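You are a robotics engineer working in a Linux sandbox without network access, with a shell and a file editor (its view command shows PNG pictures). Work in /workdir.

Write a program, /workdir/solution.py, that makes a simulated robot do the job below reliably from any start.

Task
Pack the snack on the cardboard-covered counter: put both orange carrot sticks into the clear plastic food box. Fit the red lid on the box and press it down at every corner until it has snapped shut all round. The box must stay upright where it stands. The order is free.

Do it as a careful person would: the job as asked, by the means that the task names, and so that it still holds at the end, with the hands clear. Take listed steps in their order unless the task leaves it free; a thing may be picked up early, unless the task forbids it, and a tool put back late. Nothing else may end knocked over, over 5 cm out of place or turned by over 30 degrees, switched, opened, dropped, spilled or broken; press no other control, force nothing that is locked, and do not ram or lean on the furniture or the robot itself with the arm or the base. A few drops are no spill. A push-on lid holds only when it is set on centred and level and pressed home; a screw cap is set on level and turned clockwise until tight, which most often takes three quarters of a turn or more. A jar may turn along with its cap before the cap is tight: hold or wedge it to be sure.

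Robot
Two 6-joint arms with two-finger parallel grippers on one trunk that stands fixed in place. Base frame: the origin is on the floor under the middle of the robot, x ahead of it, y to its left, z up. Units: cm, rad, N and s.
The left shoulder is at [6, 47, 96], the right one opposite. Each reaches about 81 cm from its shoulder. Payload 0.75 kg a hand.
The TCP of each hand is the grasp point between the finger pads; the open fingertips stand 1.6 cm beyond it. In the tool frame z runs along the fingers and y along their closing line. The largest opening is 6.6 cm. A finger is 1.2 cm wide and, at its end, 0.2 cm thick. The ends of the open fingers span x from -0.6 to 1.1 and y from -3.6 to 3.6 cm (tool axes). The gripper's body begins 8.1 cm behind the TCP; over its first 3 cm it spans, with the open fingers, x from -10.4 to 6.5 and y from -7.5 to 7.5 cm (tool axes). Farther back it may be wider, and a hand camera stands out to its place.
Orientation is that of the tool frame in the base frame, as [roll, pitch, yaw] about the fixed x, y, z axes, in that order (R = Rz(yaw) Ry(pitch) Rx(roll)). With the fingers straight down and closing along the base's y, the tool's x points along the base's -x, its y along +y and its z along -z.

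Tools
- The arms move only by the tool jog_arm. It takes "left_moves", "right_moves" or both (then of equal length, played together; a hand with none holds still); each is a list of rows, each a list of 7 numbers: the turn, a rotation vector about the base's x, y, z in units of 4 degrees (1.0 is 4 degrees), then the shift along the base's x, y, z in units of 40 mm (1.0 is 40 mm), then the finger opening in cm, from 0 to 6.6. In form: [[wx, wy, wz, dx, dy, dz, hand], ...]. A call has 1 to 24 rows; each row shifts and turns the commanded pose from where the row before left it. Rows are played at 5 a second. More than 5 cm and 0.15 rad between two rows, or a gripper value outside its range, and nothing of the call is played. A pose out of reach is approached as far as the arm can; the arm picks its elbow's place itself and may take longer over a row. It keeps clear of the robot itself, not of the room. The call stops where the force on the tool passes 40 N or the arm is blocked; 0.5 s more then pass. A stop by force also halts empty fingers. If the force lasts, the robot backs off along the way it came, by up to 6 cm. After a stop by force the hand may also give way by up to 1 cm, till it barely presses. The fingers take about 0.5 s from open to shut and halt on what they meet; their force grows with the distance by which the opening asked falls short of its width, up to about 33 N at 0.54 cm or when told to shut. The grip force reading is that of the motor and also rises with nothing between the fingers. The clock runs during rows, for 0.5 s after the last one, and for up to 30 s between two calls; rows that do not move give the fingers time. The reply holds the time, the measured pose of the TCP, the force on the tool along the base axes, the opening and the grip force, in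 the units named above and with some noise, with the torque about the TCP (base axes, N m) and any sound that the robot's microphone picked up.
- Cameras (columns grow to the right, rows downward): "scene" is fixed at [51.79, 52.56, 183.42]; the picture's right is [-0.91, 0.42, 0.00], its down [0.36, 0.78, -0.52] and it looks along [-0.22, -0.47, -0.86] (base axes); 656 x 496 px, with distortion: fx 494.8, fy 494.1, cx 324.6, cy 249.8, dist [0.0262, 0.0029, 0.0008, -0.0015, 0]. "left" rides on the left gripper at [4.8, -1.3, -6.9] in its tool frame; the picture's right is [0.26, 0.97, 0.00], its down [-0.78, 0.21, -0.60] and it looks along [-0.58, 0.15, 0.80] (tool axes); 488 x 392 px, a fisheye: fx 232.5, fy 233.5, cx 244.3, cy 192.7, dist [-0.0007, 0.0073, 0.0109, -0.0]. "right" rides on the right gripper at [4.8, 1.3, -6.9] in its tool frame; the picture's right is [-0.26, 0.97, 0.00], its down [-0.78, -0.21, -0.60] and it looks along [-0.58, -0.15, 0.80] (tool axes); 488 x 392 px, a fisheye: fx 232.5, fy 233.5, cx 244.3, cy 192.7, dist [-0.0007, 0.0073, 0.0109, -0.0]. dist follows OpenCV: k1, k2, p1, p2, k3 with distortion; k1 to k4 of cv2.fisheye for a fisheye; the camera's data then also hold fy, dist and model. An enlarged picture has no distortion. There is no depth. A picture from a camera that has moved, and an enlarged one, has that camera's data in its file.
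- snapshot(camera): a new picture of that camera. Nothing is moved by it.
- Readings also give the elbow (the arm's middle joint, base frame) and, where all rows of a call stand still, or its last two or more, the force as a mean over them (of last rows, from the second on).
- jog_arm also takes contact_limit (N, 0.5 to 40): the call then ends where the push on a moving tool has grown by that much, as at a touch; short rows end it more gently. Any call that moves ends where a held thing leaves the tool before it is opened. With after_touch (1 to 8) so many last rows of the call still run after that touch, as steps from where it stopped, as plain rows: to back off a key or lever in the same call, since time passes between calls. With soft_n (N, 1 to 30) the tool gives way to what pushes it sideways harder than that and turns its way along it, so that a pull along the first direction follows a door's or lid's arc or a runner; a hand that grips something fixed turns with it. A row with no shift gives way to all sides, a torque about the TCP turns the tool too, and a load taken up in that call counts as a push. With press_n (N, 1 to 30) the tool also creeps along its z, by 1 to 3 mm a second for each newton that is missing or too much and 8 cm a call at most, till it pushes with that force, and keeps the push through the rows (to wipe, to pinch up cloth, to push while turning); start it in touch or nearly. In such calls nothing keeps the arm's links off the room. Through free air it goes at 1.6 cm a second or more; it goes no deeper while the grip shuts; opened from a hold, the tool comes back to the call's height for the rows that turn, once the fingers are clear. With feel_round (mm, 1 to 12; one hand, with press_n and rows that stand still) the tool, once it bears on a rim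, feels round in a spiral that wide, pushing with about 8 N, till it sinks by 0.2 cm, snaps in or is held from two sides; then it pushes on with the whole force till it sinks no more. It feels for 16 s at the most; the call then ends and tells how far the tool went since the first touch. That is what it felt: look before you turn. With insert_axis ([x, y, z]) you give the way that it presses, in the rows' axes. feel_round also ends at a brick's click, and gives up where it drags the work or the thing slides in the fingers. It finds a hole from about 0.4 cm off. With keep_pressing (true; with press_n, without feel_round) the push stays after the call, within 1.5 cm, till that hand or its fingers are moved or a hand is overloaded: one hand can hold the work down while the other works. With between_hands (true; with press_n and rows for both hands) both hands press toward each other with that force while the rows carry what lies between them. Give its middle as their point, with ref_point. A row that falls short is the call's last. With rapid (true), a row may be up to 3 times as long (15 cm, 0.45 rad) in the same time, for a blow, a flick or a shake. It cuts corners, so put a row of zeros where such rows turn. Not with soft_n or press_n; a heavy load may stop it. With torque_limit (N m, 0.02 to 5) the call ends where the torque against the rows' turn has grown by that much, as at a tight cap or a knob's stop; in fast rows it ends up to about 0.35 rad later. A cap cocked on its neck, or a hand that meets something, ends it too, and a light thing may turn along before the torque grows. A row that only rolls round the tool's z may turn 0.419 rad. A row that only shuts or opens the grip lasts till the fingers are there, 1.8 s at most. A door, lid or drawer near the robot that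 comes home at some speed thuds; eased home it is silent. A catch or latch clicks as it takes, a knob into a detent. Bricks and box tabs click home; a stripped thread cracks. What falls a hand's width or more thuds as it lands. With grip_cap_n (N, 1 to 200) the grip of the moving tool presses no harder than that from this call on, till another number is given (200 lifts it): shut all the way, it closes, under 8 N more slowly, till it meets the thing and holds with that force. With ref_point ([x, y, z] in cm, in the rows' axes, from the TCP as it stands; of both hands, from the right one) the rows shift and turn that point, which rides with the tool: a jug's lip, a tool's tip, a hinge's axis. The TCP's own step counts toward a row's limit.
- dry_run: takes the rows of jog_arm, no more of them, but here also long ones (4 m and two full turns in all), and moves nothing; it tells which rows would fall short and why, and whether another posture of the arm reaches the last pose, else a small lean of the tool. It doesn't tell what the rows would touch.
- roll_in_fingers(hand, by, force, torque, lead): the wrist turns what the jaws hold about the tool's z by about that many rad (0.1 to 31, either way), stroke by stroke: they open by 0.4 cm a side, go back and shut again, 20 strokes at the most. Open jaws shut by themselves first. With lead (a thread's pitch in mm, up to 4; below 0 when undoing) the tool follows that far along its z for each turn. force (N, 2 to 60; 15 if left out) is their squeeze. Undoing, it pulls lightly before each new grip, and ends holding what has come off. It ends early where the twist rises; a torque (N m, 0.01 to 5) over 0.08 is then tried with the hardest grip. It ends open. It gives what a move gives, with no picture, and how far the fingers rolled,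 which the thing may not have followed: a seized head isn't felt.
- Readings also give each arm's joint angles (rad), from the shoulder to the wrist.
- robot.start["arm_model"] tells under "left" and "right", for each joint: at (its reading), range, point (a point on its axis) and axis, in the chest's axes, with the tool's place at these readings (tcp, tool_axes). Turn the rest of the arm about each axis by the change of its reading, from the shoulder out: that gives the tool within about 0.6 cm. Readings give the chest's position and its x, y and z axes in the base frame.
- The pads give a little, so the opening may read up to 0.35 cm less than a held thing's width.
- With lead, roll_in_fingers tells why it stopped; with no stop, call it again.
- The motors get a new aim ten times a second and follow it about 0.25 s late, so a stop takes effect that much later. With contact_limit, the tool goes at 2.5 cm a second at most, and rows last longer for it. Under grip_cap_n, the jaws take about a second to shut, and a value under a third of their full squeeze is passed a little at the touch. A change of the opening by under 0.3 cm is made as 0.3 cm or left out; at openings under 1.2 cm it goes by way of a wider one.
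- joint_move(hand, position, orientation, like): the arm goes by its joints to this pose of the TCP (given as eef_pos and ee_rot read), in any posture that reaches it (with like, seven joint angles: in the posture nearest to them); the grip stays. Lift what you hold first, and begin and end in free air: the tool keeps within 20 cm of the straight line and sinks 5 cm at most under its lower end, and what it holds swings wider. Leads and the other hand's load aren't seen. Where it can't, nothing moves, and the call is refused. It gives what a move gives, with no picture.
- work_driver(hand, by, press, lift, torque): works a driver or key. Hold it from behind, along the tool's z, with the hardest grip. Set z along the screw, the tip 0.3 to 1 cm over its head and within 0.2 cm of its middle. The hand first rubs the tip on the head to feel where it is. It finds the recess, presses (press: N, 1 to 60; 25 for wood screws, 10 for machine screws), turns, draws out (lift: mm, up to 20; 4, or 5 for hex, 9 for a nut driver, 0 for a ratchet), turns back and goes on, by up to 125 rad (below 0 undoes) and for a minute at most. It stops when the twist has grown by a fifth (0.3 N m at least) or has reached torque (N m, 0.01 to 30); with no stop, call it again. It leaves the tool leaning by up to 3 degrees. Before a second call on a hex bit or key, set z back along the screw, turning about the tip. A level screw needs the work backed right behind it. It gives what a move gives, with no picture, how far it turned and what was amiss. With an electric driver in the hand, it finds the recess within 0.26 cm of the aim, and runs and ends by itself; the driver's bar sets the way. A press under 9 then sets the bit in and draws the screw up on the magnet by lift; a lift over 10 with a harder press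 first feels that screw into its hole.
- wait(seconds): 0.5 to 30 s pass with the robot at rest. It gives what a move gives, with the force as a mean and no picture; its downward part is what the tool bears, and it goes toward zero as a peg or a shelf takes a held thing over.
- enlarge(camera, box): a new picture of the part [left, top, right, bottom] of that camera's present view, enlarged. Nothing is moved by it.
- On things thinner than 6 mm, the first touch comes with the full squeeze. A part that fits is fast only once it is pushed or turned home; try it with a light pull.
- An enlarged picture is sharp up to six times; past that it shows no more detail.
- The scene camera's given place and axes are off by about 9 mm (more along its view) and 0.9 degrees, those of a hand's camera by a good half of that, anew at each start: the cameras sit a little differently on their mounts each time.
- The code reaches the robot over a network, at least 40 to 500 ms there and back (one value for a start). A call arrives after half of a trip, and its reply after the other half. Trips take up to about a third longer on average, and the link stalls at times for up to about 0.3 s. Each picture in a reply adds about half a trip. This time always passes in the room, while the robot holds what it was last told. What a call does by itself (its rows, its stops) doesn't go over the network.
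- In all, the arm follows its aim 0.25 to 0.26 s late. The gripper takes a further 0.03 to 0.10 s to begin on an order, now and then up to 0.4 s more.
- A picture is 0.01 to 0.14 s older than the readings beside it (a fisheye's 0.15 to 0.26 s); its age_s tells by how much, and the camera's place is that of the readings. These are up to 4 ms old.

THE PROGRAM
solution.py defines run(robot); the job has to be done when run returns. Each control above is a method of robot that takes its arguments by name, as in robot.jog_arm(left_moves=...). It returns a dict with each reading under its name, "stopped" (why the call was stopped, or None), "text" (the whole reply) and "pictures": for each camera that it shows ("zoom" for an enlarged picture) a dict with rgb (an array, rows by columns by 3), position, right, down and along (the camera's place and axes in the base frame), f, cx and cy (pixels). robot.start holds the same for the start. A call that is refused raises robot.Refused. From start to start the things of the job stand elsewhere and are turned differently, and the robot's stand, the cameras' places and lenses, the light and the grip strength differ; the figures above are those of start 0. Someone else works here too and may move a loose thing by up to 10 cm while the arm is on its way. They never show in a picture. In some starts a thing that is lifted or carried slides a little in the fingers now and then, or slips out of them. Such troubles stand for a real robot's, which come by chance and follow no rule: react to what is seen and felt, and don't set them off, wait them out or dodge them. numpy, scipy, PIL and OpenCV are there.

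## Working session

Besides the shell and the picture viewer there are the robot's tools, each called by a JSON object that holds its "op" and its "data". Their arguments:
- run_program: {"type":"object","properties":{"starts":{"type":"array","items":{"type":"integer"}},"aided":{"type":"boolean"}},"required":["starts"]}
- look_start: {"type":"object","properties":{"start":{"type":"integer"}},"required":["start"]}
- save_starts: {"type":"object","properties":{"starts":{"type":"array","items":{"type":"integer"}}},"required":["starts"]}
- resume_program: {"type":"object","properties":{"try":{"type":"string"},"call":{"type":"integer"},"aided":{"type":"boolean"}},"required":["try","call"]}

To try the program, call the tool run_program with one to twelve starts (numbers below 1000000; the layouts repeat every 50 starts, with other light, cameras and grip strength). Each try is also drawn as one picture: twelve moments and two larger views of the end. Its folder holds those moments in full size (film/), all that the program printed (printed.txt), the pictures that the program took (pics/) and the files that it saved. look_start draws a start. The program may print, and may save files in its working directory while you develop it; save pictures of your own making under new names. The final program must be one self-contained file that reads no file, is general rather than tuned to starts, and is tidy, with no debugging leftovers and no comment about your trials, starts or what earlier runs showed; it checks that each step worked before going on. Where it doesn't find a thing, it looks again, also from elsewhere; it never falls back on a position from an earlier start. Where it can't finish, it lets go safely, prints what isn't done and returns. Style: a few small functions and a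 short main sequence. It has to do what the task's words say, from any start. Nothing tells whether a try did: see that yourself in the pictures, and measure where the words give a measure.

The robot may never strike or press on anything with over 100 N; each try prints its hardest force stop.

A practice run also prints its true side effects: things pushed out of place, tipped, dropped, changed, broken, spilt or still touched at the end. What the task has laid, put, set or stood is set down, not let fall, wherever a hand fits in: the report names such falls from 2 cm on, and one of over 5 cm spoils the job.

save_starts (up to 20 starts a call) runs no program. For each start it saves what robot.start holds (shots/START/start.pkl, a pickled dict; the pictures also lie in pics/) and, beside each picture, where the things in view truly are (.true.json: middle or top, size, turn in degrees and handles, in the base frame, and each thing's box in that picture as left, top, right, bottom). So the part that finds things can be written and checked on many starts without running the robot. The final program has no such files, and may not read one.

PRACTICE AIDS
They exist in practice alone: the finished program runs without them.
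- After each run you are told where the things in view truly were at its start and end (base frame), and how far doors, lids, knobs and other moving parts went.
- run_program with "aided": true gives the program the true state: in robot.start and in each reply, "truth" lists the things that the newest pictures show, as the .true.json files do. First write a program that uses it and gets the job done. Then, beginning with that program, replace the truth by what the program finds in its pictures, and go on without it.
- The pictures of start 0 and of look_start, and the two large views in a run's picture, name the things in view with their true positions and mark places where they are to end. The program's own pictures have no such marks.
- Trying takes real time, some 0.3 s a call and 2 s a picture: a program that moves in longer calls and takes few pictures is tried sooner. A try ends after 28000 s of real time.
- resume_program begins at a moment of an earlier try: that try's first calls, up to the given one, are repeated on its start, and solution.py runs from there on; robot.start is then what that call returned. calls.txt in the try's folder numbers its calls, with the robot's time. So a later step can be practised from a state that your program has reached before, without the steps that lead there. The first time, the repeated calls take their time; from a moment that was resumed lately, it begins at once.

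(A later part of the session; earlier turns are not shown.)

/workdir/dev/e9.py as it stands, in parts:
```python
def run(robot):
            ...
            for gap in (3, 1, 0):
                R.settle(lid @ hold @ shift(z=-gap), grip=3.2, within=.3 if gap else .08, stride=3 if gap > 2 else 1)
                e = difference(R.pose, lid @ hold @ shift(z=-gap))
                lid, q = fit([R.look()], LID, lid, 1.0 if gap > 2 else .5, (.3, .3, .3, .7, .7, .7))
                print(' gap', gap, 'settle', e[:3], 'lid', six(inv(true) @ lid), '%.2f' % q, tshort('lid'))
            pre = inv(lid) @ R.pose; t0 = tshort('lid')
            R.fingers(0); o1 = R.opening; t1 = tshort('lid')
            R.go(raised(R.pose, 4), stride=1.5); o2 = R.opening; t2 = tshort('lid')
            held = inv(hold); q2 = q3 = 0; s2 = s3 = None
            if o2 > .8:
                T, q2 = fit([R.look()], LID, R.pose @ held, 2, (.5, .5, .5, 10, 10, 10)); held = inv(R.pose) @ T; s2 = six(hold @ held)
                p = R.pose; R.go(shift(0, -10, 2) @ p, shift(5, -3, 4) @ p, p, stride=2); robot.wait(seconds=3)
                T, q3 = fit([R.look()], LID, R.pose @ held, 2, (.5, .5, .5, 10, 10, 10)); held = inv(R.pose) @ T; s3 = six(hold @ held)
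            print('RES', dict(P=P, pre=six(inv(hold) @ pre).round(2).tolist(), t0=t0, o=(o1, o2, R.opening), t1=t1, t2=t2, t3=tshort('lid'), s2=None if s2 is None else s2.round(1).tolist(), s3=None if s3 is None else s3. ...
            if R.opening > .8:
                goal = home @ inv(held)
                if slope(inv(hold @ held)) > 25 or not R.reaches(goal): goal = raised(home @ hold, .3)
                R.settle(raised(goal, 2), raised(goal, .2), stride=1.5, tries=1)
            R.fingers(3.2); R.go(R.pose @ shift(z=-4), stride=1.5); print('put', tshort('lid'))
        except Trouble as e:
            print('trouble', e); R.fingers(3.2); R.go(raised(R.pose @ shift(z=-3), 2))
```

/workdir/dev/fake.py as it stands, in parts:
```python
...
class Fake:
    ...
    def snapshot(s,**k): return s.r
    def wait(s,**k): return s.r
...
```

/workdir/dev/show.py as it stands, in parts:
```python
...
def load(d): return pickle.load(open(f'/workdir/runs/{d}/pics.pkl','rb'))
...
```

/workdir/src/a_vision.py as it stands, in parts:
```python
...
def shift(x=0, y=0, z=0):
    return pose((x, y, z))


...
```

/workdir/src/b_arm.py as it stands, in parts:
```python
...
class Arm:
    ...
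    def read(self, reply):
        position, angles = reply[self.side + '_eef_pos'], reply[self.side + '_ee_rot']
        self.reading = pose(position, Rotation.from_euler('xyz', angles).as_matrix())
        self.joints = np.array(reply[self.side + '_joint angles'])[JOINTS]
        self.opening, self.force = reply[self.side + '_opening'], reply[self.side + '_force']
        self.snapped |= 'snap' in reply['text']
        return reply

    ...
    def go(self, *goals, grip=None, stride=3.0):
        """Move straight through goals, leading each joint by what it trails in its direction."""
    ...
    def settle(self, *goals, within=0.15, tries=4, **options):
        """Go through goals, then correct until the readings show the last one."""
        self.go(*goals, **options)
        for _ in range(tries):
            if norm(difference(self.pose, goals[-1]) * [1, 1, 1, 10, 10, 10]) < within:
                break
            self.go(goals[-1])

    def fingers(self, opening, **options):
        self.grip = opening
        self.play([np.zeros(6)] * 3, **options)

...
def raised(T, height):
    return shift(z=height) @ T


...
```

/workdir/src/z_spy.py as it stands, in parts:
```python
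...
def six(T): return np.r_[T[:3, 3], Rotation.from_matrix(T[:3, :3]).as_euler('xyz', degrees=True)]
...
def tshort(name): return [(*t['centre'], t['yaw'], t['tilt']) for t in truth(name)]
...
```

{"op": "run_program", "data": {"starts": [0,1,2,3,4,5,6,7,8,9,10,11], "aided": true}}

```text
start 0: the program ran to its end; ended at 8 s after 3 calls; force stops 0; side effects: none; picture: runs/012_start0/film.png
truly, at the start (base frame, cm): carrot stick middle [54.4, 26.8, 92.0], turned 124.0 degrees; food box middle [46.7, 11.0, 94.5], turned -11.0 degrees; carrot stick middle [44.8, 39.0, 92.0], turned -25.0 degrees; countertop sample middle [48.0, -58.5, 94.5], turned -90.0 degrees; countertop sample middle [48.0, -58.6, 92.5], turned -92.0 degrees; countertop sample middle [48.1, -71.1, 94.5], turned -90.0 degrees; countertop sample middle [48.1, -71.2, 92.5], turned -87.0 degrees; lid middle [41.0, -17.0, 93.3], turned -90.0 degrees; battery pack middle [61.9, 11.0, 94.1], turned -90.0 degrees; outer right hinge screw middle [64.7, 23.6, 94.6], slid to 0.0 (shut 0.0, open 1.2)
truly, at the end (base frame, cm): carrot stick middle [54.4, 26.8, 92.0], turned 124.0 degrees; food box middle [46.7, 11.0, 94.5], turned -11.0 degrees; carrot stick middle [44.8, 39.0, 92.0], turned -25.0 degrees; lid middle [41.0, -17.0, 93.3], turned -90.0 degrees; battery pack middle [61.9, 11.0, 94.1], turned -90.0 degrees
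truly, parts that move: outer right hinge screw slides from 0 (shut) to 12 (open) mm: 0 at the start, 0 to 0 on the way, 0 at the end
CRASH

start 1: the program ran to its end; ended at 10 s after 3 calls; force stops 0; side effects: none; picture: runs/012_start1/film.png
truly, at the start (base frame, cm): carrot stick middle [46.5, 24.6, 92.0], turned -7.0 degrees; food box middle [41.2, -4.4, 94.5], turned -169.0 degrees; carrot stick middle [39.8, 17.6, 92.0], turned 127.0 degrees; lid middle [36.0, -27.0, 93.3], turned -90.0 degrees; battery pack middle [56.9, 1.0, 94.1], turned -90.0 degrees; outer right hinge screw middle [59.7, 13.6, 94.6], slid to 0.0 (shut 0.0, open 1.2); inner right hinge screw middle [59.7, 18.4, 94.6], slid to 0.0 (shut 0.0, open 1.2); right door hinge middle [61.8, 16.0, 93.8], slid to -0.0 (shut 0.0, open 0.8)
truly, at the end (base frame, cm): carrot stick middle [46.5, 24.6, 92.0], turned -7.0 degrees; food box middle [41.2, -4.4, 94.5], turned -169.0 degrees; carrot stick middle [39.8, 17.6, 92.0], turned 127.0 degrees; lid middle [36.0, -27.0, 93.3], turned -90.0 degrees; countertop sample middle [43.0, -68.5, 94.5], turned -90.0 degrees; countertop sample middle [42.9, -68.6, 92.5], turned -93.0 degrees; quartz offcut middle [67.0, -35.0, 92.5], turned -93.0 degrees
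truly, parts that move: outer right hinge screw slides from 0 (shut) to 12 (open) mm: 0 at the start, 0 to 0 on the way, 0 at the end; inner right hinge screw slides from 0 (shut) to 12 (open) mm: 0 at the start, 0 to 0 on the way, 0 at the end; right door hinge slides from 0 (shut) to 8 (open) mm: -0 at the start, -0 to -0 on the way, -0 at the end
CRASH

start 2: the program ran to its end; ended at 8 s after 3 calls; force stops 0; side effects: none; picture: runs/012_start2/film.png
truly, at the start (base frame, cm): carrot stick middle [47.3, 23.0, 92.0], turned -162.0 degrees; food box middle [47.1, -8.4, 94.5], turned 79.0 degrees; carrot stick middle [32.9, 23.6, 92.0], turned 142.0 degrees; lid middle [36.0, -27.0, 93.3], turned -90.0 degrees; battery pack middle [56.9, 1.0, 94.1], turned -90.0 degrees; outer right hinge screw middle [59.7, 13.6, 94.6], slid to 0.0 (shut 0.0, open 1.2); inner right hinge screw middle [59.7, 18.4, 94.6], slid to 0.0 (shut 0.0, open 1.2); right door hinge middle [61.8, 16.0, 93.8], slid to -0.0 (shut 0.0, open 0.8)
truly, at the end (base frame, cm): carrot stick middle [47.3, 23.0, 92.0], turned -162.0 degrees; food box middle [47.1, -8.4, 94.5], turned 79.0 degrees; carrot stick middle [32.9, 23.6, 92.0], turned 142.0 degrees; lid middle [36.0, -27.0, 93.3], turned -90.0 degrees; battery pack middle [56.9, 1.0, 94.1], turned -90.0 degrees
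truly, parts that move: outer right hinge screw slides from 0 (shut) to 12 (open) mm: 0 at the start, 0 to 0 on the way, 0 at the end; inner right hinge screw slides from 0 (shut) to 12 (open) mm: 0 at the start, 0 to 0 on the way, 0 at the end; right door hinge slides from 0 (shut) to 8 (open) mm: -0 at the start, -0 to -0 on the way, -0 at the end
CRASH

start 3: the program ran to its end; ended at 10 s after 3 calls; force stops 0; side effects: none; picture: runs/012_start3/film.png
truly, at the start (base frame, cm): carrot stick middle [47.3, 17.2, 92.0], turned -112.0 degrees; food box middle [46.3, -1.7, 94.5], turned -55.0 degrees; carrot stick middle [38.3, 16.5, 92.0], turned -16.0 degrees; lid middle [41.0, -22.0, 93.3], turned -90.0 degrees; battery pack middle [61.9, 6.0, 94.1], turned -90.0 degrees; outer right hinge screw middle [64.7, 18.6, 94.6], slid to 0.0 (shut 0.0, open 1.2); inner right hinge screw middle [64.7, 23.4, 94.6], slid to 0.0 (shut 0.0, open 1.2)
truly, at the end (base frame, cm): carrot stick middle [47.3, 17.2, 92.0], turned -112.0 degrees; food box middle [46.3, -1.7, 94.5], turned -55.0 degrees; carrot stick middle [38.3, 16.5, 92.0], turned -16.0 degrees; lid middle [41.0, -22.0, 93.3], turned -90.0 degrees; countertop sample middle [48.0, -63.5, 94.5], turned -90.0 degrees; countertop sample middle [48.0, -63.6, 92.5], turned -92.0 degrees; quartz offcut middle [72.0, -30.0, 92.5], turned -93.0 degrees
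truly, parts that move: outer right hinge screw slides from 0 (shut) to 12 (open) mm: 0 at the start, 0 to 0 on the way, 0 at the end; inner right hinge screw slides from 0 (shut) to 12 (open) mm: 0 at the start, 0 to 0 on the way, 0 at the end
CRASH

start 4: the program ran to its end; ended at 9 s after 3 calls; force stops 0; side effects: none; picture: runs/012_start4/film.png
truly, at the start (base frame, cm): carrot stick middle [53.6, 32.0, 92.0], turned 76.0 degrees; food box middle [41.0, 0.3, 94.5], turned 151.0 degrees; carrot stick middle [34.8, 20.3, 92.0], turned -178.0 degrees; countertop sample middle [43.0, -63.5, 94.5], turned -90.0 degrees; countertop sample middle [43.0, -63.6, 92.5], turned -92.0 degrees; lid middle [36.0, -22.0, 93.3], turned -90.0 degrees; outer right hinge screw middle [59.7, 18.6, 94.6], slid to 0.0 (shut 0.0, open 1.2); inner right hinge screw middle [59.7, 23.4, 94.6], slid to 0.0 (shut 0.0, open 1.2); battery pack middle [56.9, 6.0, 94.1], turned -90.0 degrees; countertop sample middle [43.1, -76.1, 94.5], turned -90.0 degrees; right door hinge middle [61.8, 21.0, 93.8], slid to -0.0 (shut 0.0, open 0.8); countertop sample middle [43.1, -76.2, 92.5], turned -87.0 degrees; quartz offcut middle [67.0, -54.0, 92.5], turned -87.0 degrees
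truly, at the end (base frame, cm): carrot stick middle [53.6, 32.0, 92.0], turned 76.0 degrees; food box middle [41.0, 0.3, 94.5], turned 151.0 degrees; carrot stick middle [34.8, 20.3, 92.0], turned -178.0 degrees; lid middle [36.0, -22.0, 93.3], turned -90.0 degrees; battery pack middle [56.9, 6.0, 94.1], turned -90.0 degrees
truly, parts that move: outer right hinge screw slides from 0 (shut) to 12 (open) mm: 0 at the start, 0 to 0 on the way, 0 at the end; inner right hinge screw slides from 0 (shut) to 12 (open) mm: 0 at the start, 0 to 0 on the way, 0 at the end; right door hinge slides from 0 (shut) to 8 (open) mm: -0 at the start, -0 to -0 on the way, -0 at the end
CRASH

start 5: the program ran to its end; ended at 10 s after 3 calls; force stops 0; side effects: none; picture: runs/012_start5/film.png
truly, at the start (base frame, cm): carrot stick middle [35.7, 13.2, 92.0], turned 36.0 degrees; food box middle [45.4, -2.3, 94.5], turned 67.0 degrees; carrot stick middle [35.5, 18.6, 92.0], turned -1.0 degrees; lid middle [36.0, -22.0, 93.3], turned -90.0 degrees; battery pack middle [56.9, 6.0, 94.1], turned -90.0 degrees; right door hinge middle [61.8, 21.0, 93.8], slid to -0.0 (shut 0.0, open 0.8)
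truly, at the end (base frame, cm): carrot stick middle [35.7, 13.2, 92.0], turned 36.0 degrees; food box middle [45.4, -2.3, 94.5], turned 67.0 degrees; carrot stick middle [35.5, 18.6, 92.0], turned -1.0 degrees; lid middle [36.0, -22.0, 93.3], turned -90.0 degrees; countertop sample middle [43.0, -63.5, 94.5], turned -90.0 degrees; quartz offcut middle [67.0, -30.0, 92.5], turned -93.0 degrees
truly, parts that move: right door hinge slides from 0 (shut) to 8 (open) mm: -0 at the start, -0 to -0 on the way, -0 at the end
CRASH

start 6: the program ran to its end; ended at 8 s after 3 calls; force stops 0; side effects: none; picture: runs/012_start6/film.png
truly, at the start (base frame, cm): carrot stick middle [27.0, 29.1, 92.0], turned 86.0 degrees; food box middle [41.2, 7.4, 94.5], turned 105.0 degrees; carrot stick middle [31.9, 39.5, 92.0], turned 66.0 degrees; countertop sample middle [38.0, -58.5, 94.5], turned -90.0 degrees; countertop sample middle [38.0, -58.6, 92.5], turned -92.0 degrees; countertop sample middle [38.1, -71.1, 94.5], turned -90.0 degrees; countertop sample middle [38.1, -71.2, 92.5], turned -87.0 degrees; battery pack middle [51.9, 11.0, 94.1], turned -90.0 degrees; right door hinge middle [56.8, 26.0, 93.8], slid to -0.0 (shut 0.0, open 0.8); lid middle [31.0, -17.0, 93.3], turned -90.0 degrees; quartz offcut middle [62.0, -49.0, 92.5], turned -87.0 degrees; countertop sample middle [38.1, -83.3, 94.5], turned -92.0 degrees; inner left hinge screw middle [54.7, 49.6, 94.6], slid to 0.0 (shut 0.0, open 1.2); countertop sample middle [38.0, -83.2, 92.5], turned -90.0 degrees; cordless driver trigger middle [63.1, 8.2, 94.1], slid to -0.0 (shut 0.0, open 0.8)
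truly, at the end (base frame, cm): carrot stick middle [27.0, 29.1, 92.0], turned 86.0 degrees; food box middle [41.2, 7.4, 94.5], turned 105.0 degrees; carrot stick middle [31.9, 39.5, 92.0], turned 66.0 degrees; lid middle [31.0, -17.0, 93.3], turned -90.0 degrees; countertop sample middle [38.0, -58.5, 94.5], turned -90.0 degrees; inner left hinge screw middle [54.7, 49.6, 94.6], slid to 0.0 (shut 0.0, open 1.2); countertop sample middle [38.0, -58.6, 92.5], turned -92.0 degrees; outer left hinge screw middle [54.7, 54.4, 94.6], slid to 0.0 (shut 0.0, open 1.2); left door hinge middle [56.8, 52.0, 93.8], slid to -0.0 (shut 0.0, open 0.8); quartz offcut middle [62.0, -25.0, 92.5], turned -93.0 degrees
truly, parts that move: right door hinge slides from 0 (shut) to 8 (open) mm: -0 at the start, -0 to -0 on the way, -0 at the end; inner left hinge screw slides from 0 (shut) to 12 (open) mm: 0 at the start, 0 to 0 on the way, 0 at the end; cordless driver trigger slides from 0 (shut) to 8 (open) mm: -0 at the start, -0 to -0 on the way, -0 at the end; outer left hinge screw slides from 0 (shut) to 12 (open) mm: 0 at the start, 0 to 0 on the way, 0 at the end; left door hinge slides from 0 (shut) to 8 (open) mm: -0 at the start, -0 to -0 on the way, -0 at the end
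CRASH

start 7: the program ran to its end; ended at 9 s after 3 calls; force stops 0; side effects: none; picture: runs/012_start7/film.png
truly, at the start (base frame, cm): carrot stick middle [32.0, 21.3, 92.0], turned 82.0 degrees; food box middle [37.6, -0.3, 94.5], turned 92.0 degrees; carrot stick middle [37.9, 15.6, 92.0], turned 123.0 degrees; lid middle [36.0, -22.0, 93.3], turned -90.0 degrees; battery pack middle [56.9, 6.0, 94.1], turned -90.0 degrees; right door hinge middle [61.8, 21.0, 93.8], slid to -0.0 (shut 0.0, open 0.8)
truly, at the end (base frame, cm): carrot stick middle [32.0, 21.3, 92.0], turned 82.0 degrees; food box middle [37.6, -0.3, 94.5], turned 92.0 degrees; carrot stick middle [37.9, 15.6, 92.0], turned 123.0 degrees; lid middle [36.0, -22.0, 93.3], turned -90.0 degrees; battery pack middle [56.9, 6.0, 94.1], turned -90.0 degrees; quartz offcut middle [67.0, -30.0, 92.5], turned -93.0 degrees
truly, parts that move: right door hinge slides from 0 (shut) to 8 (open) mm: -0 at the start, -0 to -0 on the way, -0 at the end
CRASH

start 8: the program ran to its end; ended at 9 s after 3 calls; force stops 0; side effects: none; picture: runs/012_start8/film.png
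truly, at the start (base frame, cm): carrot stick middle [43.1, 30.5, 92.0], turned -96.0 degrees; food box middle [37.7, 1.9, 94.5], turned -136.0 degrees; carrot stick middle [26.9, 31.1, 92.0], turned 132.0 degrees; countertop sample middle [38.0, -58.5, 94.5], turned -90.0 degrees; countertop sample middle [38.0, -58.6, 92.5], turned -92.0 degrees; battery pack middle [51.9, 11.0, 94.1], turned -90.0 degrees; countertop sample middle [38.1, -71.1, 94.5], turned -90.0 degrees; outer right hinge screw middle [54.7, 23.6, 94.6], slid to 0.0 (shut 0.0, open 1.2); countertop sample middle [38.1, -71.2, 92.5], turned -87.0 degrees; inner right hinge screw middle [54.7, 28.4, 94.6], slid to 0.0 (shut 0.0, open 1.2); right door hinge middle [56.8, 26.0, 93.8], slid to -0.0 (shut 0.0, open 0.8); lid middle [31.0, -17.0, 93.3], turned -90.0 degrees; quartz offcut middle [62.0, -49.0, 92.5], turned -87.0 degrees; cordless driver trigger middle [63.1, 8.2, 94.1], slid to -0.0 (shut 0.0, open 0.8); countertop sample middle [38.1, -83.3, 94.5], turned -92.0 degrees; cordless driver middle [62.2, 9.3, 94.1], turned -90.0 degrees
truly, at the end (base frame, cm): carrot stick middle [43.1, 30.5, 92.0], turned -96.0 degrees; food box middle [37.7, 1.9, 94.5], turned -136.0 degrees; carrot stick middle [26.9, 31.1, 92.0], turned 132.0 degrees; lid middle [31.0, -17.0, 93.3], turned -90.0 degrees; left door hinge middle [56.8, 52.0, 93.8], slid to -0.0 (shut 0.0, open 0.8); battery pack middle [51.9, 11.0, 94.1], turned -90.0 degrees; quartz offcut middle [62.0, -25.0, 92.5], turned -93.0 degrees; inner right hinge screw middle [54.7, 28.4, 94.6], slid to 0.0 (shut 0.0, open 1.2)
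truly, parts that move: outer right hinge screw slides from 0 (shut) to 12 (open) mm: 0 at the start, 0 to 0 on the way, 0 at the end; inner right hinge screw slides from 0 (shut) to 12 (open) mm: 0 at the start, 0 to 0 on the way, 0 at the end; right door hinge slides from 0 (shut) to 8 (open) mm: -0 at the start, -0 to -0 on the way, -0 at the end; cordless driver trigger slides from 0 (shut) to 8 (open) mm: -0 at the start, -0 to -0 on the way, -0 at the end; left door hinge slides from 0 (shut) to 8 (open) mm: -0 at the start, -0 to -0 on the way, -0 at the end
CRASH

start 9: the program ran to its end; ended at 10 s after 3 calls; force stops 0; side effects: none; picture: runs/012_start9/film.png
truly, at the start (base frame, cm): carrot stick middle [45.3, 17.6, 92.0], turned -89.0 degrees; food box middle [37.8, 2.3, 94.5], turned 20.0 degrees; carrot stick middle [36.6, 16.6, 92.0], turned -153.0 degrees; lid middle [36.0, -22.0, 93.3], turned -90.0 degrees; battery pack middle [56.9, 6.0, 94.1], turned -90.0 degrees; outer right hinge screw middle [59.7, 18.6, 94.6], slid to 0.0 (shut 0.0, open 1.2); inner right hinge screw middle [59.7, 23.4, 94.6], slid to 0.0 (shut 0.0, open 1.2); right door hinge middle [61.8, 21.0, 93.8], slid to -0.0 (shut 0.0, open 0.8)
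truly, at the end (base frame, cm): carrot stick middle [45.3, 17.6, 92.0], turned -89.0 degrees; food box middle [37.8, 2.3, 94.5], turned 20.0 degrees; carrot stick middle [36.6, 16.6, 92.0], turned -153.0 degrees; lid middle [36.0, -22.0, 93.3], turned -90.0 degrees; countertop sample middle [43.0, -63.5, 94.5], turned -90.0 degrees; countertop sample middle [42.9, -63.6, 92.5], turned -93.0 degrees; quartz offcut middle [67.0, -30.0, 92.5], turned -93.0 degrees
truly, parts that move: outer right hinge screw slides from 0 (shut) to 12 (open) mm: 0 at the start, 0 to 0 on the way, 0 at the end; inner right hinge screw slides from 0 (shut) to 12 (open) mm: 0 at the start, 0 to 0 on the way, 0 at the end; right door hinge slides from 0 (shut) to 8 (open) mm: -0 at the start, -0 to -0 on the way, -0 at the end
CRASH

start 10: the program ran to its end; ended at 9 s after 3 calls; force stops 0; side effects: none; picture: runs/012_start10/film.png
truly, at the start (base frame, cm): carrot stick middle [50.4, 14.7, 92.0], turned -33.0 degrees; food box middle [40.8, -3.8, 94.5], turned -88.0 degrees; carrot stick middle [32.7, 19.2, 92.0], turned -138.0 degrees; lid middle [36.0, -27.0, 93.3], turned -90.0 degrees; battery pack middle [56.9, 1.0, 94.1], turned -90.0 degrees; outer right hinge screw middle [59.7, 13.6, 94.6], slid to 0.0 (shut 0.0, open 1.2); inner right hinge screw middle [59.7, 18.4, 94.6], slid to 0.0 (shut 0.0, open 1.2); right door hinge middle [61.8, 16.0, 93.8], slid to -0.0 (shut 0.0, open 0.8)
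truly, at the end (base frame, cm): carrot stick middle [50.4, 14.7, 92.0], turned -33.0 degrees; food box middle [40.8, -3.8, 94.5], turned -88.0 degrees; carrot stick middle [32.7, 19.2, 92.0], turned -138.0 degrees; lid middle [36.0, -27.0, 93.3], turned -90.0 degrees; quartz offcut middle [67.0, -35.0, 92.5], turned -93.0 degrees
truly, parts that move: outer right hinge screw slides from 0 (shut) to 12 (open) mm: 0 at the start, 0 to 0 on the way, 0 at the end; inner right hinge screw slides from 0 (shut) to 12 (open) mm: 0 at the start, 0 to 0 on the way, 0 at the end; right door hinge slides from 0 (shut) to 8 (open) mm: -0 at the start, -0 to -0 on the way, -0 at the end
CRASH

start 11: the program ran to its end; ended at 9 s after 3 calls; force stops 0; side effects: none; picture: runs/012_start11/film.png
truly, at the start (base frame, cm): carrot stick middle [44.3, 31.7, 92.0], turned 17.0 degrees; food box middle [40.2, -0.8, 94.5], turned 89.0 degrees; carrot stick middle [43.8, 24.2, 92.0], turned 40.0 degrees; countertop sample middle [43.0, -63.5, 94.5], turned -90.0 degrees; countertop sample middle [43.0, -63.6, 92.5], turned -92.0 degrees; lid middle [36.0, -22.0, 93.3], turned -90.0 degrees; outer right hinge screw middle [59.7, 18.6, 94.6], slid to 0.0 (shut 0.0, open 1.2); inner right hinge screw middle [59.7, 23.4, 94.6], slid to 0.0 (shut 0.0, open 1.2); battery pack middle [56.9, 6.0, 94.1], turned -90.0 degrees; countertop sample middle [43.1, -76.1, 94.5], turned -90.0 degrees; right door hinge middle [61.8, 21.0, 93.8], slid to -0.0 (shut 0.0, open 0.8); countertop sample middle [43.1, -76.2, 92.5], turned -87.0 degrees; quartz offcut middle [67.0, -54.0, 92.5], turned -87.0 degrees
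truly, at the end (base frame, cm): carrot stick middle [44.3, 31.7, 92.0], turned 17.0 degrees; food box middle [40.2, -0.8, 94.5], turned 89.0 degrees; carrot stick middle [43.8, 24.2, 92.0], turned 40.0 degrees; lid middle [36.0, -22.0, 93.3], turned -90.0 degrees; countertop sample middle [43.0, -63.5, 94.5], turned -90.0 degrees; countertop sample middle [43.0, -63.6, 92.5], turned -92.0 degrees; quartz offcut middle [67.0, -30.0, 92.5], turned -93.0 degrees
truly, parts that move: outer right hinge screw slides from 0 (shut) to 12 (open) mm: 0 at the start, 0 to 0 on the way, 0 at the end; inner right hinge screw slides from 0 (shut) to 12 (open) mm: 0 at the start, 0 to 0 on the way, 0 at the end; right door hinge slides from 0 (shut) to 8 (open) mm: -0 at the start, -0 to -0 on the way, -0 at the end
CRASH
```

```bash
cd /workdir && cat runs/012_start0/out.txt; cat runs/012_start0/calls.txt | cut -c1-300; python3 - <<'E'
import pickle
L=pickle.load(open('runs/012_start0/log.pkl','rb'))
for e in L:
    if e[0]=='call':
        print(e[1], list(e[3].keys()))
        if e[1]=='snapshot': print(e[3]['text'][:1500]); print(e[3]['pictures'].keys()); print({k:v for k,v in e[3]['pictures']['right'].items() if k!='rgb'})
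E
```

```text
mount [  5.08   0.95  -6.78 -36.56   0.   104.82] 0.6818181818181818
=== trial 0 {'lean': 52.0, 'swing': 0.0, 'along': 3.0, 'flip': 180, 'depth': 0.6, 'aside': 0.7} call 1
Traceback (most recent call last):
  File "solution.py", line 480, in run
    try: _run(Spy(robot))
         ~~~~^^^^^^^^^^^^
  File "solution.py", line 430, in run
    true = lid; lid = R.locate(LID, lid); print('far', six(inv(true) @ lid), 'skew', six(pose(rotation=R.skew))[3:], LOG[-1][3][1])
                      ~~~~~~~~^^^^^^^^^^
  File "solution.py", line 389, in locate
    view = self.look()
  File "solution.py", line 375, in look
    picture = self.read(self.robot.snapshot(camera=self.side))['pictures'][self.side]
              ~~~~~~~~~^^^^^^^^^^^^^^^^^^^^^^^^^^^^^^^^^^^^^^^
  File "solution.py", line 278, in read
    position, angles = reply[self.side + '_eef_pos'], reply[self.side + '_ee_rot']
                       ~~~~~^^^^^^^^^^^^^^^^^^^^^^^^
KeyError: 'right_eef_pos'
1 3.1 s jog_arm
2 7.9 s jog_arm
3 8.0 s snapshot
start ['stopped', 'text', 't', 'left_eef_pos', 'left_ee_rot', 'left_force', 'left_torque', 'left_opening', 'left_finger_force', 'left_joint angles', 'left_elbow', 'right_eef_pos', 'right_ee_rot', 'right_force', 'right_torque', 'right_opening', 'right_finger_force', 'right_joint angles', 'right_elbow', 'chest position', 'chest axes', 'truth', 'pictures', 'arm_model']
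jog_arm ['stopped', 'text', 't', 'left_eef_pos', 'left_ee_rot', 'left_force', 'left_torque', 'left_opening', 'left_finger_force', 'left_joint angles', 'left_elbow', 'right_eef_pos', 'right_ee_rot', 'right_force', 'right_torque', 'right_opening', 'right_finger_force', 'right_joint angles', 'right_elbow', "left joints allow a turn about the tool's z of", 'chest position', 'chest axes', 'truth', 'pictures']
jog_arm ['stopped', 'text', 't', 'left_eef_pos', 'left_ee_rot', 'left_force', 'left_torque', 'left_opening', 'left_finger_force', 'left_joint angles', 'left_elbow', 'right_eef_pos', 'right_ee_rot', 'right_force', 'right_torque', 'right_opening', 'right_finger_force', 'right_joint angles', 'right_elbow', "right joints allow a turn about the tool's z of", 'chest position', 'chest axes', 'truth', 'pictures']
snapshot ['stopped', 'text', 'taken', 'truth', 'pictures']
taken
dict_keys(['right'])
{'position': array([ 22.99, -21.63, 107.59]), 'right': array([-0.6074,  0.2422, -0.7565]), 'down': array([-0.3425,  0.7795,  0.5245]), 'along': array([ 0.7168,  0.5776, -0.3905]), 'f': 232.5, 'cx': 244.3, 'cy': 192.7, 'fy': 233.5, 'dist': array([-0.0007,  0.0073,  0.0109, -0.    ]), 'model': 'fisheye', 'age_s': 0.198}
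```

```bash
cd /workdir && cat dev/fake.py && python3 - <<'E'
import re
s=open('src/b_arm.py').read()
s=s.replace("""        picture = self.read(self.robot.snapshot(camera=self.side))['pictures'][self.side]
""","""        self.read(self.robot.wait(seconds=0.5))
        picture = self.robot.snapshot(camera=self.side)['pictures'][self.side]
""")
s=s.replace("self.snapped |= 'snap' in reply['text']","self.snapped |= 'heard: snap' in reply['text']")
open('src/b_arm.py','w').write(s)
E
grep -rh "heard" runs/*/out.txt runs/*/printed.txt 2>/dev/null | sed 's/.*heard/heard/' | sort | uniq -c | head
cat src/a_vision.py src/b_arm.py dev/e9.py src/z_spy.py > solution.py; python3 dev/fake.py 10 | tail -3
```

```text
"""kinematic stand-in, only to catch coding errors"""
import pickle,sys,json,numpy as np
sys.path.insert(0,'/workdir')
import solution as S
class Fake:
    class Refused(Exception): pass
    def __init__(s,n):
        s.start=pickle.load(open(f'/workdir/shots/{n}/start.pkl','rb')); s.start['truth']=json.load(open(f'/workdir/shots/{n}/pics/000_scene.true.json'))['things']; s.r=dict(s.start); S.Spy(s); s.A={k:S.Arm(s,k) for k in('left','right')}
    def jog_arm(s,**k):
        s.r=dict(s.r)
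        for side,A in s.A.items():
            for row in k.get(side+'_moves',[]):
                v=np.r_[np.array(row[3:6])*4,np.radians(row[:3])*4]; assert np.linalg.norm(v[:3])<5 and np.linalg.norm(v[3:])<.15
                A.reading=S.moved(A.reading,v); A.joints,m=A.solve(A.reading,A.joints,0)
                s.r[side+'_eef_pos']=A.reading[:3,3]; s.r[side+'_ee_rot']=S.Rotation.from_matrix(A.reading[:3,:3]).as_euler('xyz'); s.r[side+'_joint angles']=np.insert(A.joints,2,0); s.r[side+'_opening']=max(row[6],1.9)
        return s.r
    def snapshot(s,**k): return s.r
    def wait(s,**k): return s.r
if __name__=='__main__':
    import os,time; os.chdir('/tmp'); S.Arm.locate=lambda s,sh,g:(S.fit([s.look()],sh,g,1),g)[1]
    f=S._fit; S._fit=lambda v,sh,g,r,d:f(v,sh,g,r,d) if sh is S.FINGERS else (g,1.)
    t=time.time(); S.run(Fake(int(sys.argv[1]))); print(open('out.txt').read()[:2500],time.time()-t)
      2 heard: snap']
 gap 1 settle [-0.1  -0.25  0.61] lid [0. 0. 0. 0. 0. 0.] 1.00 [(36.0, -27.0, 93.3, -90.0, 0)]
 gap 0 settle [ 0.1   0.23 -0.65] lid [0. 0. 0. 0. 0. 0.] 1.00 [(36.0, -27.0, 93.3, -90.0, 0)]
RES {'P': {'lean': 52.0, 'swing': 0.0, 'along': 0.0, 'flip': 180, 'depth': 0.75, 'aside': 1.3}, 'pre': [0.23, -0.45, -0.48, 0.51, -0.71, 0.9], 't0': [(36.0, -27.0, 93.3, -90.0, 0)], 'o': (1.9, 1.9, 1.9), 't1': [(36.0, -27.0, 4.418664932250977
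```

{"op": "run_program", "data": {"starts": [10], "aided": true}}

```text
start 10: the program ran to its end; ended at 166 s after 109 calls; force stops 0; side effects: food box/cap is still touched; picture: runs/013_start10/film.png
truly, at the start (base frame, cm): carrot stick middle [50.4, 14.7, 92.0], turned -33.0 degrees; food box middle [40.8, -3.8, 94.5], turned -88.0 degrees; carrot stick middle [32.7, 19.2, 92.0], turned -138.0 degrees; lid middle [36.0, -27.0, 93.3], turned -90.0 degrees; battery pack middle [56.9, 1.0, 94.1], turned -90.0 degrees; outer right hinge screw middle [59.7, 13.6, 94.6], slid to 0.0 (shut 0.0, open 1.2); inner right hinge screw middle [59.7, 18.4, 94.6], slid to 0.0 (shut 0.0, open 1.2); right door hinge middle [61.8, 16.0, 93.8], slid to -0.0 (shut 0.0, open 0.8)
truly, at the end (base frame, cm): carrot stick middle [50.4, 14.7, 92.0], turned -33.0 degrees; food box middle [40.8, -3.8, 94.5], turned -88.0 degrees; carrot stick middle [32.7, 19.2, 92.0], turned -138.0 degrees; lid middle [35.9, -31.0, 94.0], turned -90.0 degrees; quartz offcut middle [67.0, -35.0, 92.5], turned -93.0 degrees; countertop sample middle [43.0, -68.5, 94.5], turned -90.0 degrees; countertop sample middle [42.9, -68.6, 92.5], turned -93.0 degrees; battery pack middle [56.9, 1.0, 94.1], turned -90.0 degrees
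truly, parts that move: outer right hinge screw slides from 0 (shut) to 12 (open) mm: 0 at the start, 0 to 0 on the way, 0 at the end; inner right hinge screw slides from 0 (shut) to 12 (open) mm: 0 at the start, 0 to 0 on the way, 0 at the end; right door hinge slides from 0 (shut) to 8 (open) mm: -0 at the start, -0 to -0 on the way, -0 at the end
```

```bash
cd /workdir && cat runs/013_start10/out.txt | cut -c1-600
```

```text
mount [  4.48   1.5   -7.09 -36.73   0.06 104.68] 0.6931818181818182
=== trial 0 {'lean': 56.0, 'swing': 15.0, 'along': 3.0, 'flip': 180, 'depth': 0.75, 'aside': 1.0} call 1
far [ 0.54  0.48 -0.2   0.    0.    0.  ] skew [ 0.24 -0.93  1.36] 0.7897196261682243
 gap 3 settle [-0.13  0.03 -0.18] lid [ 0.5   0.64  0.19  0.26  0.08 -0.1 ] 0.87 [(36.0, -27.0, 93.3, -90.0, 0)]
 gap 1 settle [-0.14 -0.01 -0.18] lid [ 0.49  0.63  0.23  0.72  0.08 -0.07] 0.79 [(36.0, -27.0, 93.3, -90.0, 0)]
 gap 0 settle [ 0.03 -0.02 -0.01] lid [ 0.47  0.63  0.24  0.47  0.02 -0.21] 0.77 [(36.0, -27.0, 93.3, -90.0, 0)]
RES {'P': {'lean': 56.0, 'swing': 15.0, 'along': 3.0, 'flip': 180, 'depth': 0.75, 'aside': 1.0}, 'pre': [-0.01, 0.01, 0.04, -0.03, -0.19, -0.11], 't0': [(36.0, -27.0, 93.3, -90.0, 0)], 'o': (2.01, 1.94, 1.9), 't1': [(36.1, -27.0, 93.4, -90.0, 1)], 't2': [(36.1, -27.1, 97.3, -90.0, 2)], 't3': [(36.1, -27.0, 96.8, -90.0, 6)], 's2': [0.0, 0.1, -0.1, -2.7, -0.2, -0.0], 's3': [0.1, 0.1, -0.4, -6.5, -0.3, 0.0], 'q': (np.float64(0.72), np.float64(0.78))}
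put [(35.4, -28.7, 93.3, -90.0, 0)]
=== trial 1 {'lean': 52.0, 'swing': 0.0, 'along': 3.0, 'flip': 180, 'depth': 0.6, 'aside': 0.7} call 27
far [ 0.72  0.43  0.04 -0.    0.    0.  ] skew [ 0.06 -1.04  1.11] 0.8405797101449275
 gap 3 settle [-0.11  0.06  0.12] lid [ 0.6   0.48  0.11  0.29  0.01 -0.06] 0.86 [(35.4, -28.7, 93.3, -90.0, 0)]
 gap 1 settle [-0.02 -0.    0.07] lid [ 0.54  0.48  0.13  0.35 -0.01  0.02] 0.86 [(35.4, -28.7, 93.3, -90.0, 0)]
 gap 0 settle [ 0.02  0.04 -0.15] lid [ 0.51  0.53  0.1   0.28 -0.08 -0.14] 0.83 [(35.4, -28.7, 93.3, -90.0, 0)]
RES {'P': {'lean': 52.0, 'swing': 0.0, 'along': 3.0, 'flip': 180, 'depth': 0.6, 'aside': 0.7}, 'pre': [0.08, -0.11, -0.16, -0.16, -0.36, -0.08], 't0': [(35.4, -28.7, 93.3, -90.0, 0)], 'o': (1.94, 1.94, 1.94), 't1': [(35.8, -28.6, 93.5, -89.0, 4)], 't2': [(35.9, -28.6, 97.5, -90.0, 3)], 't3': [(35.9, -28.5, 97.3, -90.0, 4)], 's2': [-0.1, 0.4, -0.0, -4.0, -0.4, -0.5], 's3': [-0.1, 0.5, -0.0, -4.1, -0.4, -0.5], 'q': (np.float64(0.8), np.float64(0.79))}
put [(35.5, -28.5, 93.3, -89.0, 0)]
=== trial 2 {'lean': 52.0, 'swing': 0.0, 'along': 0.0, 'flip': 180, 'depth': 0.75, 'aside': 1.3} call 56
far [0.62 0.46 0.06 0.   0.   0.  ] skew [ 0.09 -1.13  1.45] 0.8357487922705314
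 gap 3 settle [-0.03  0.08 -0.  ] lid [ 0.58  0.52  0.17  0.17 -0.01  0.12] 0.78 [(35.5, -28.5, 93.3, -89.0, 0)]
 gap 1 settle [0.03 0.13 0.17] lid [0.63 0.5  0.18 0.09 0.08 0.11] 0.75 [(35.5, -28.5, 93.3, -89.0, 0)]
 gap 0 settle [-0.04  0.06 -0.06] lid [0.63 0.53 0.19 0.1  0.03 0.14] 0.73 [(35.5, -28.5, 93.3, -89.0, 0)]
   >> 78 114.9 ['stopped in row 9 (right hand): the held thing left the tool; the commanded pose is now the measured one']
trouble the right arm was stopped: stopped in row 9 (right hand): the held thing left the tool; the commanded pose is now the measured one
=== trial 3 {'lean': 52.0, 'swing': 25.0, 'along': 0.0, 'flip': 0, 'depth': 0.9, 'aside': 0.7} call 80
far [-0.51  0.22 -0.11 -0.    0.   -0.  ] skew [-0.99  0.72 -0.24] 0.9423076923076923
 gap 3 settle [-0.07  0.21  0.09] lid [-0.32  0.21  0.06 -0.21  0.09 -0.3 ] 0.71 [(34.4, -36.0, 93.3, -86.0, 0)]
 gap 1 settle [ 0.09  0.08 -0.05] lid [-0.26  0.21  0.15 -0.26  0.22 -0.31] 0.68 [(34.4, -36.0, 93.3, -86.0, 0)]
 gap 0 settle [0.03 0.   0.09] lid [-0.24  0.29  0.15 -0.22  0.17 -0.25] 0.69 [(34.4, -36.0, 93.3, -86.0, 0)]
RES {'P': {'lean': 52.0, 'swing': 25.0, 'along': 0.0, 'flip': 0, 'depth': 0.9, 'aside': 0.7}, 'pre': [0.05, -0.14, -0.0, -0.02, -0.08, 0.27], 't0': [(34.4, -36.0, 93.3, -86.0, 0)], 'o': (2.14, 1.94, 1.94), 't1': [(34.5, -36.0, 93.3, -86.0, 0)], 't2': [(34.8, -36.1, 97.3, -87.0, 5)], 't3': [(34.8, -36.1, 97.3, -87.0, 5)], 's2': [0.0, 0.4, -0.2, -5.7, 0.3, -0.3], 's3': [0.0, 0.4, -0.2, -5.9, 0.2, -0.3], 'q': (np.float64(0.62), np.float64(0.64))}
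put [(35.9, -31.0, 94.0, -90.0, 18)]
lid lost [{'name': 'lid', 'centre': [35.9, -31.0, 94.0], 'size': [17.0, 9.8, 1.7], 'yaw': -90.0, 'tilt': 18, 'foot_top_z': [91.7, 96.3]}]
```

View /workdir/runs/013_start10/film.png

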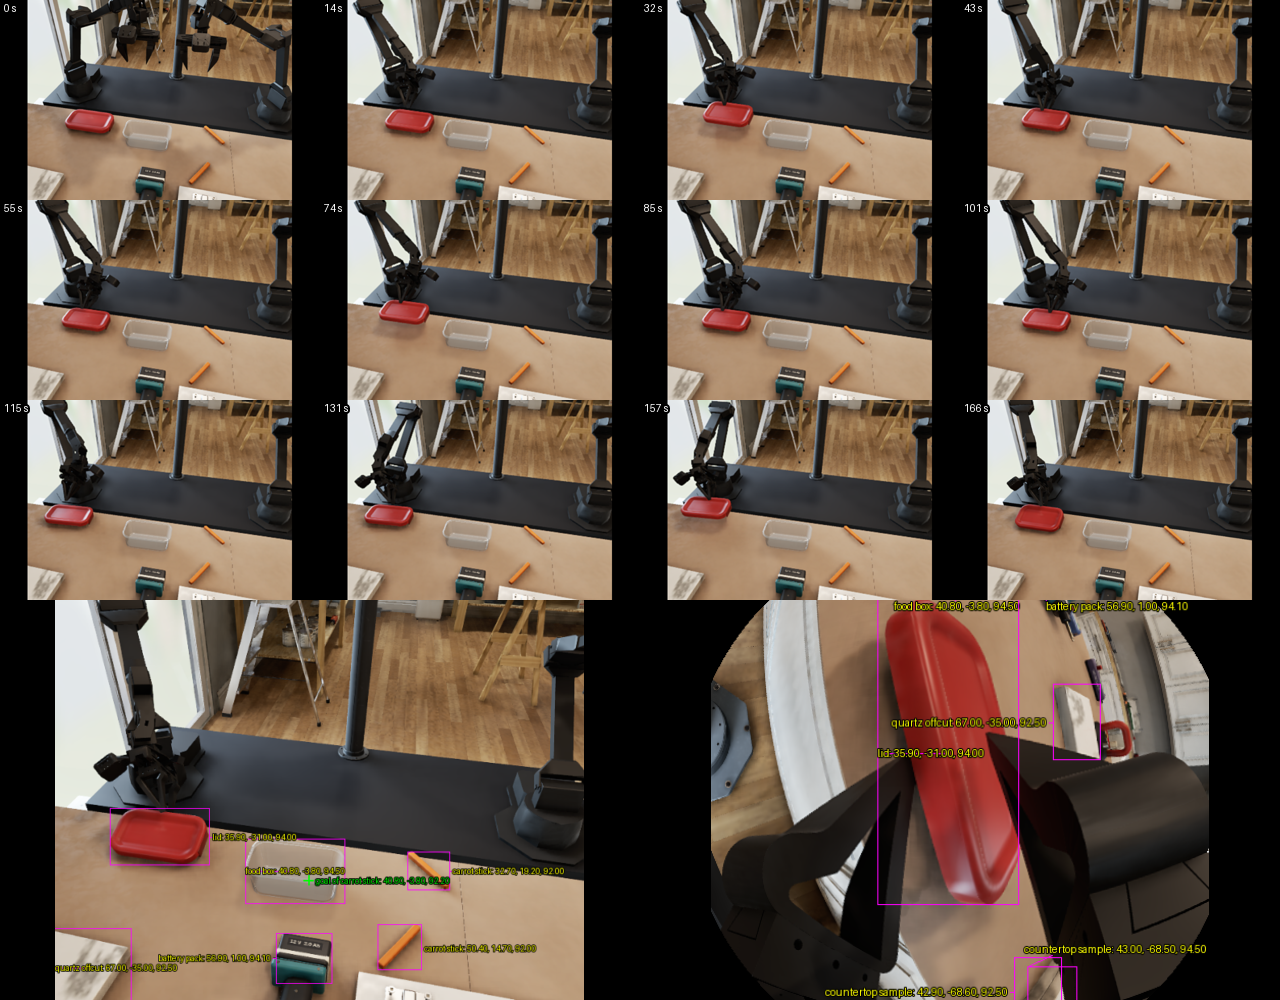

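```bash
cd /workdir && python3 - <<'E'
s=open('dev/e9.py').read()
s=s.replace("R.settle(raised(goal, 2), raised(goal, .2), stride=1.5, tries=1)","R.settle(raised(goal, 2), raised(goal, .0), stride=1.5, tries=1)")
s=s.replace("R.fingers(3.2); R.go(R.pose @ shift(z=-4), stride=1.5); print('put', tshort('lid'))","R.fingers(3.4); R.go(raised(R.pose @ shift(z=-2), -.5), R.pose @ shift(z=-4), stride=1.); print('put', tshort('lid'))")
s=s.replace("            held = inv(hold); q2","            print(' gripped', six(inv(hold) @ pre), o1, t1, o2, t2)\n            held = inv(hold); q2")
open('dev/e9.py','w').write(s)
E
cat src/a_vision.py src/b_arm.py dev/e9.py src/z_spy.py > solution.py; python3 dev/fake.py 10 | tail -3 | cut -c1-200
```

```text
 gap 3 settle [-0.01  0.26 -0.59] lid [0. 0. 0. 0. 0. 0.] 1.00 [(36.0, -27.0, 93.3, -90.0, 0)]
 gap 1 settle [-0.1  -0.25  0.61] lid [0. 0. 0. 0. 0. 0.] 1.00 [(36.0, -27.0, 93.3, -90.0, 0)]
 gap 0 settle [ 0.1   0.23 -0.65] lid [0. 0. 0. 0. 0. 0.] 1.00 [(36.0, -27.0, 9 2.6891047954559326
```

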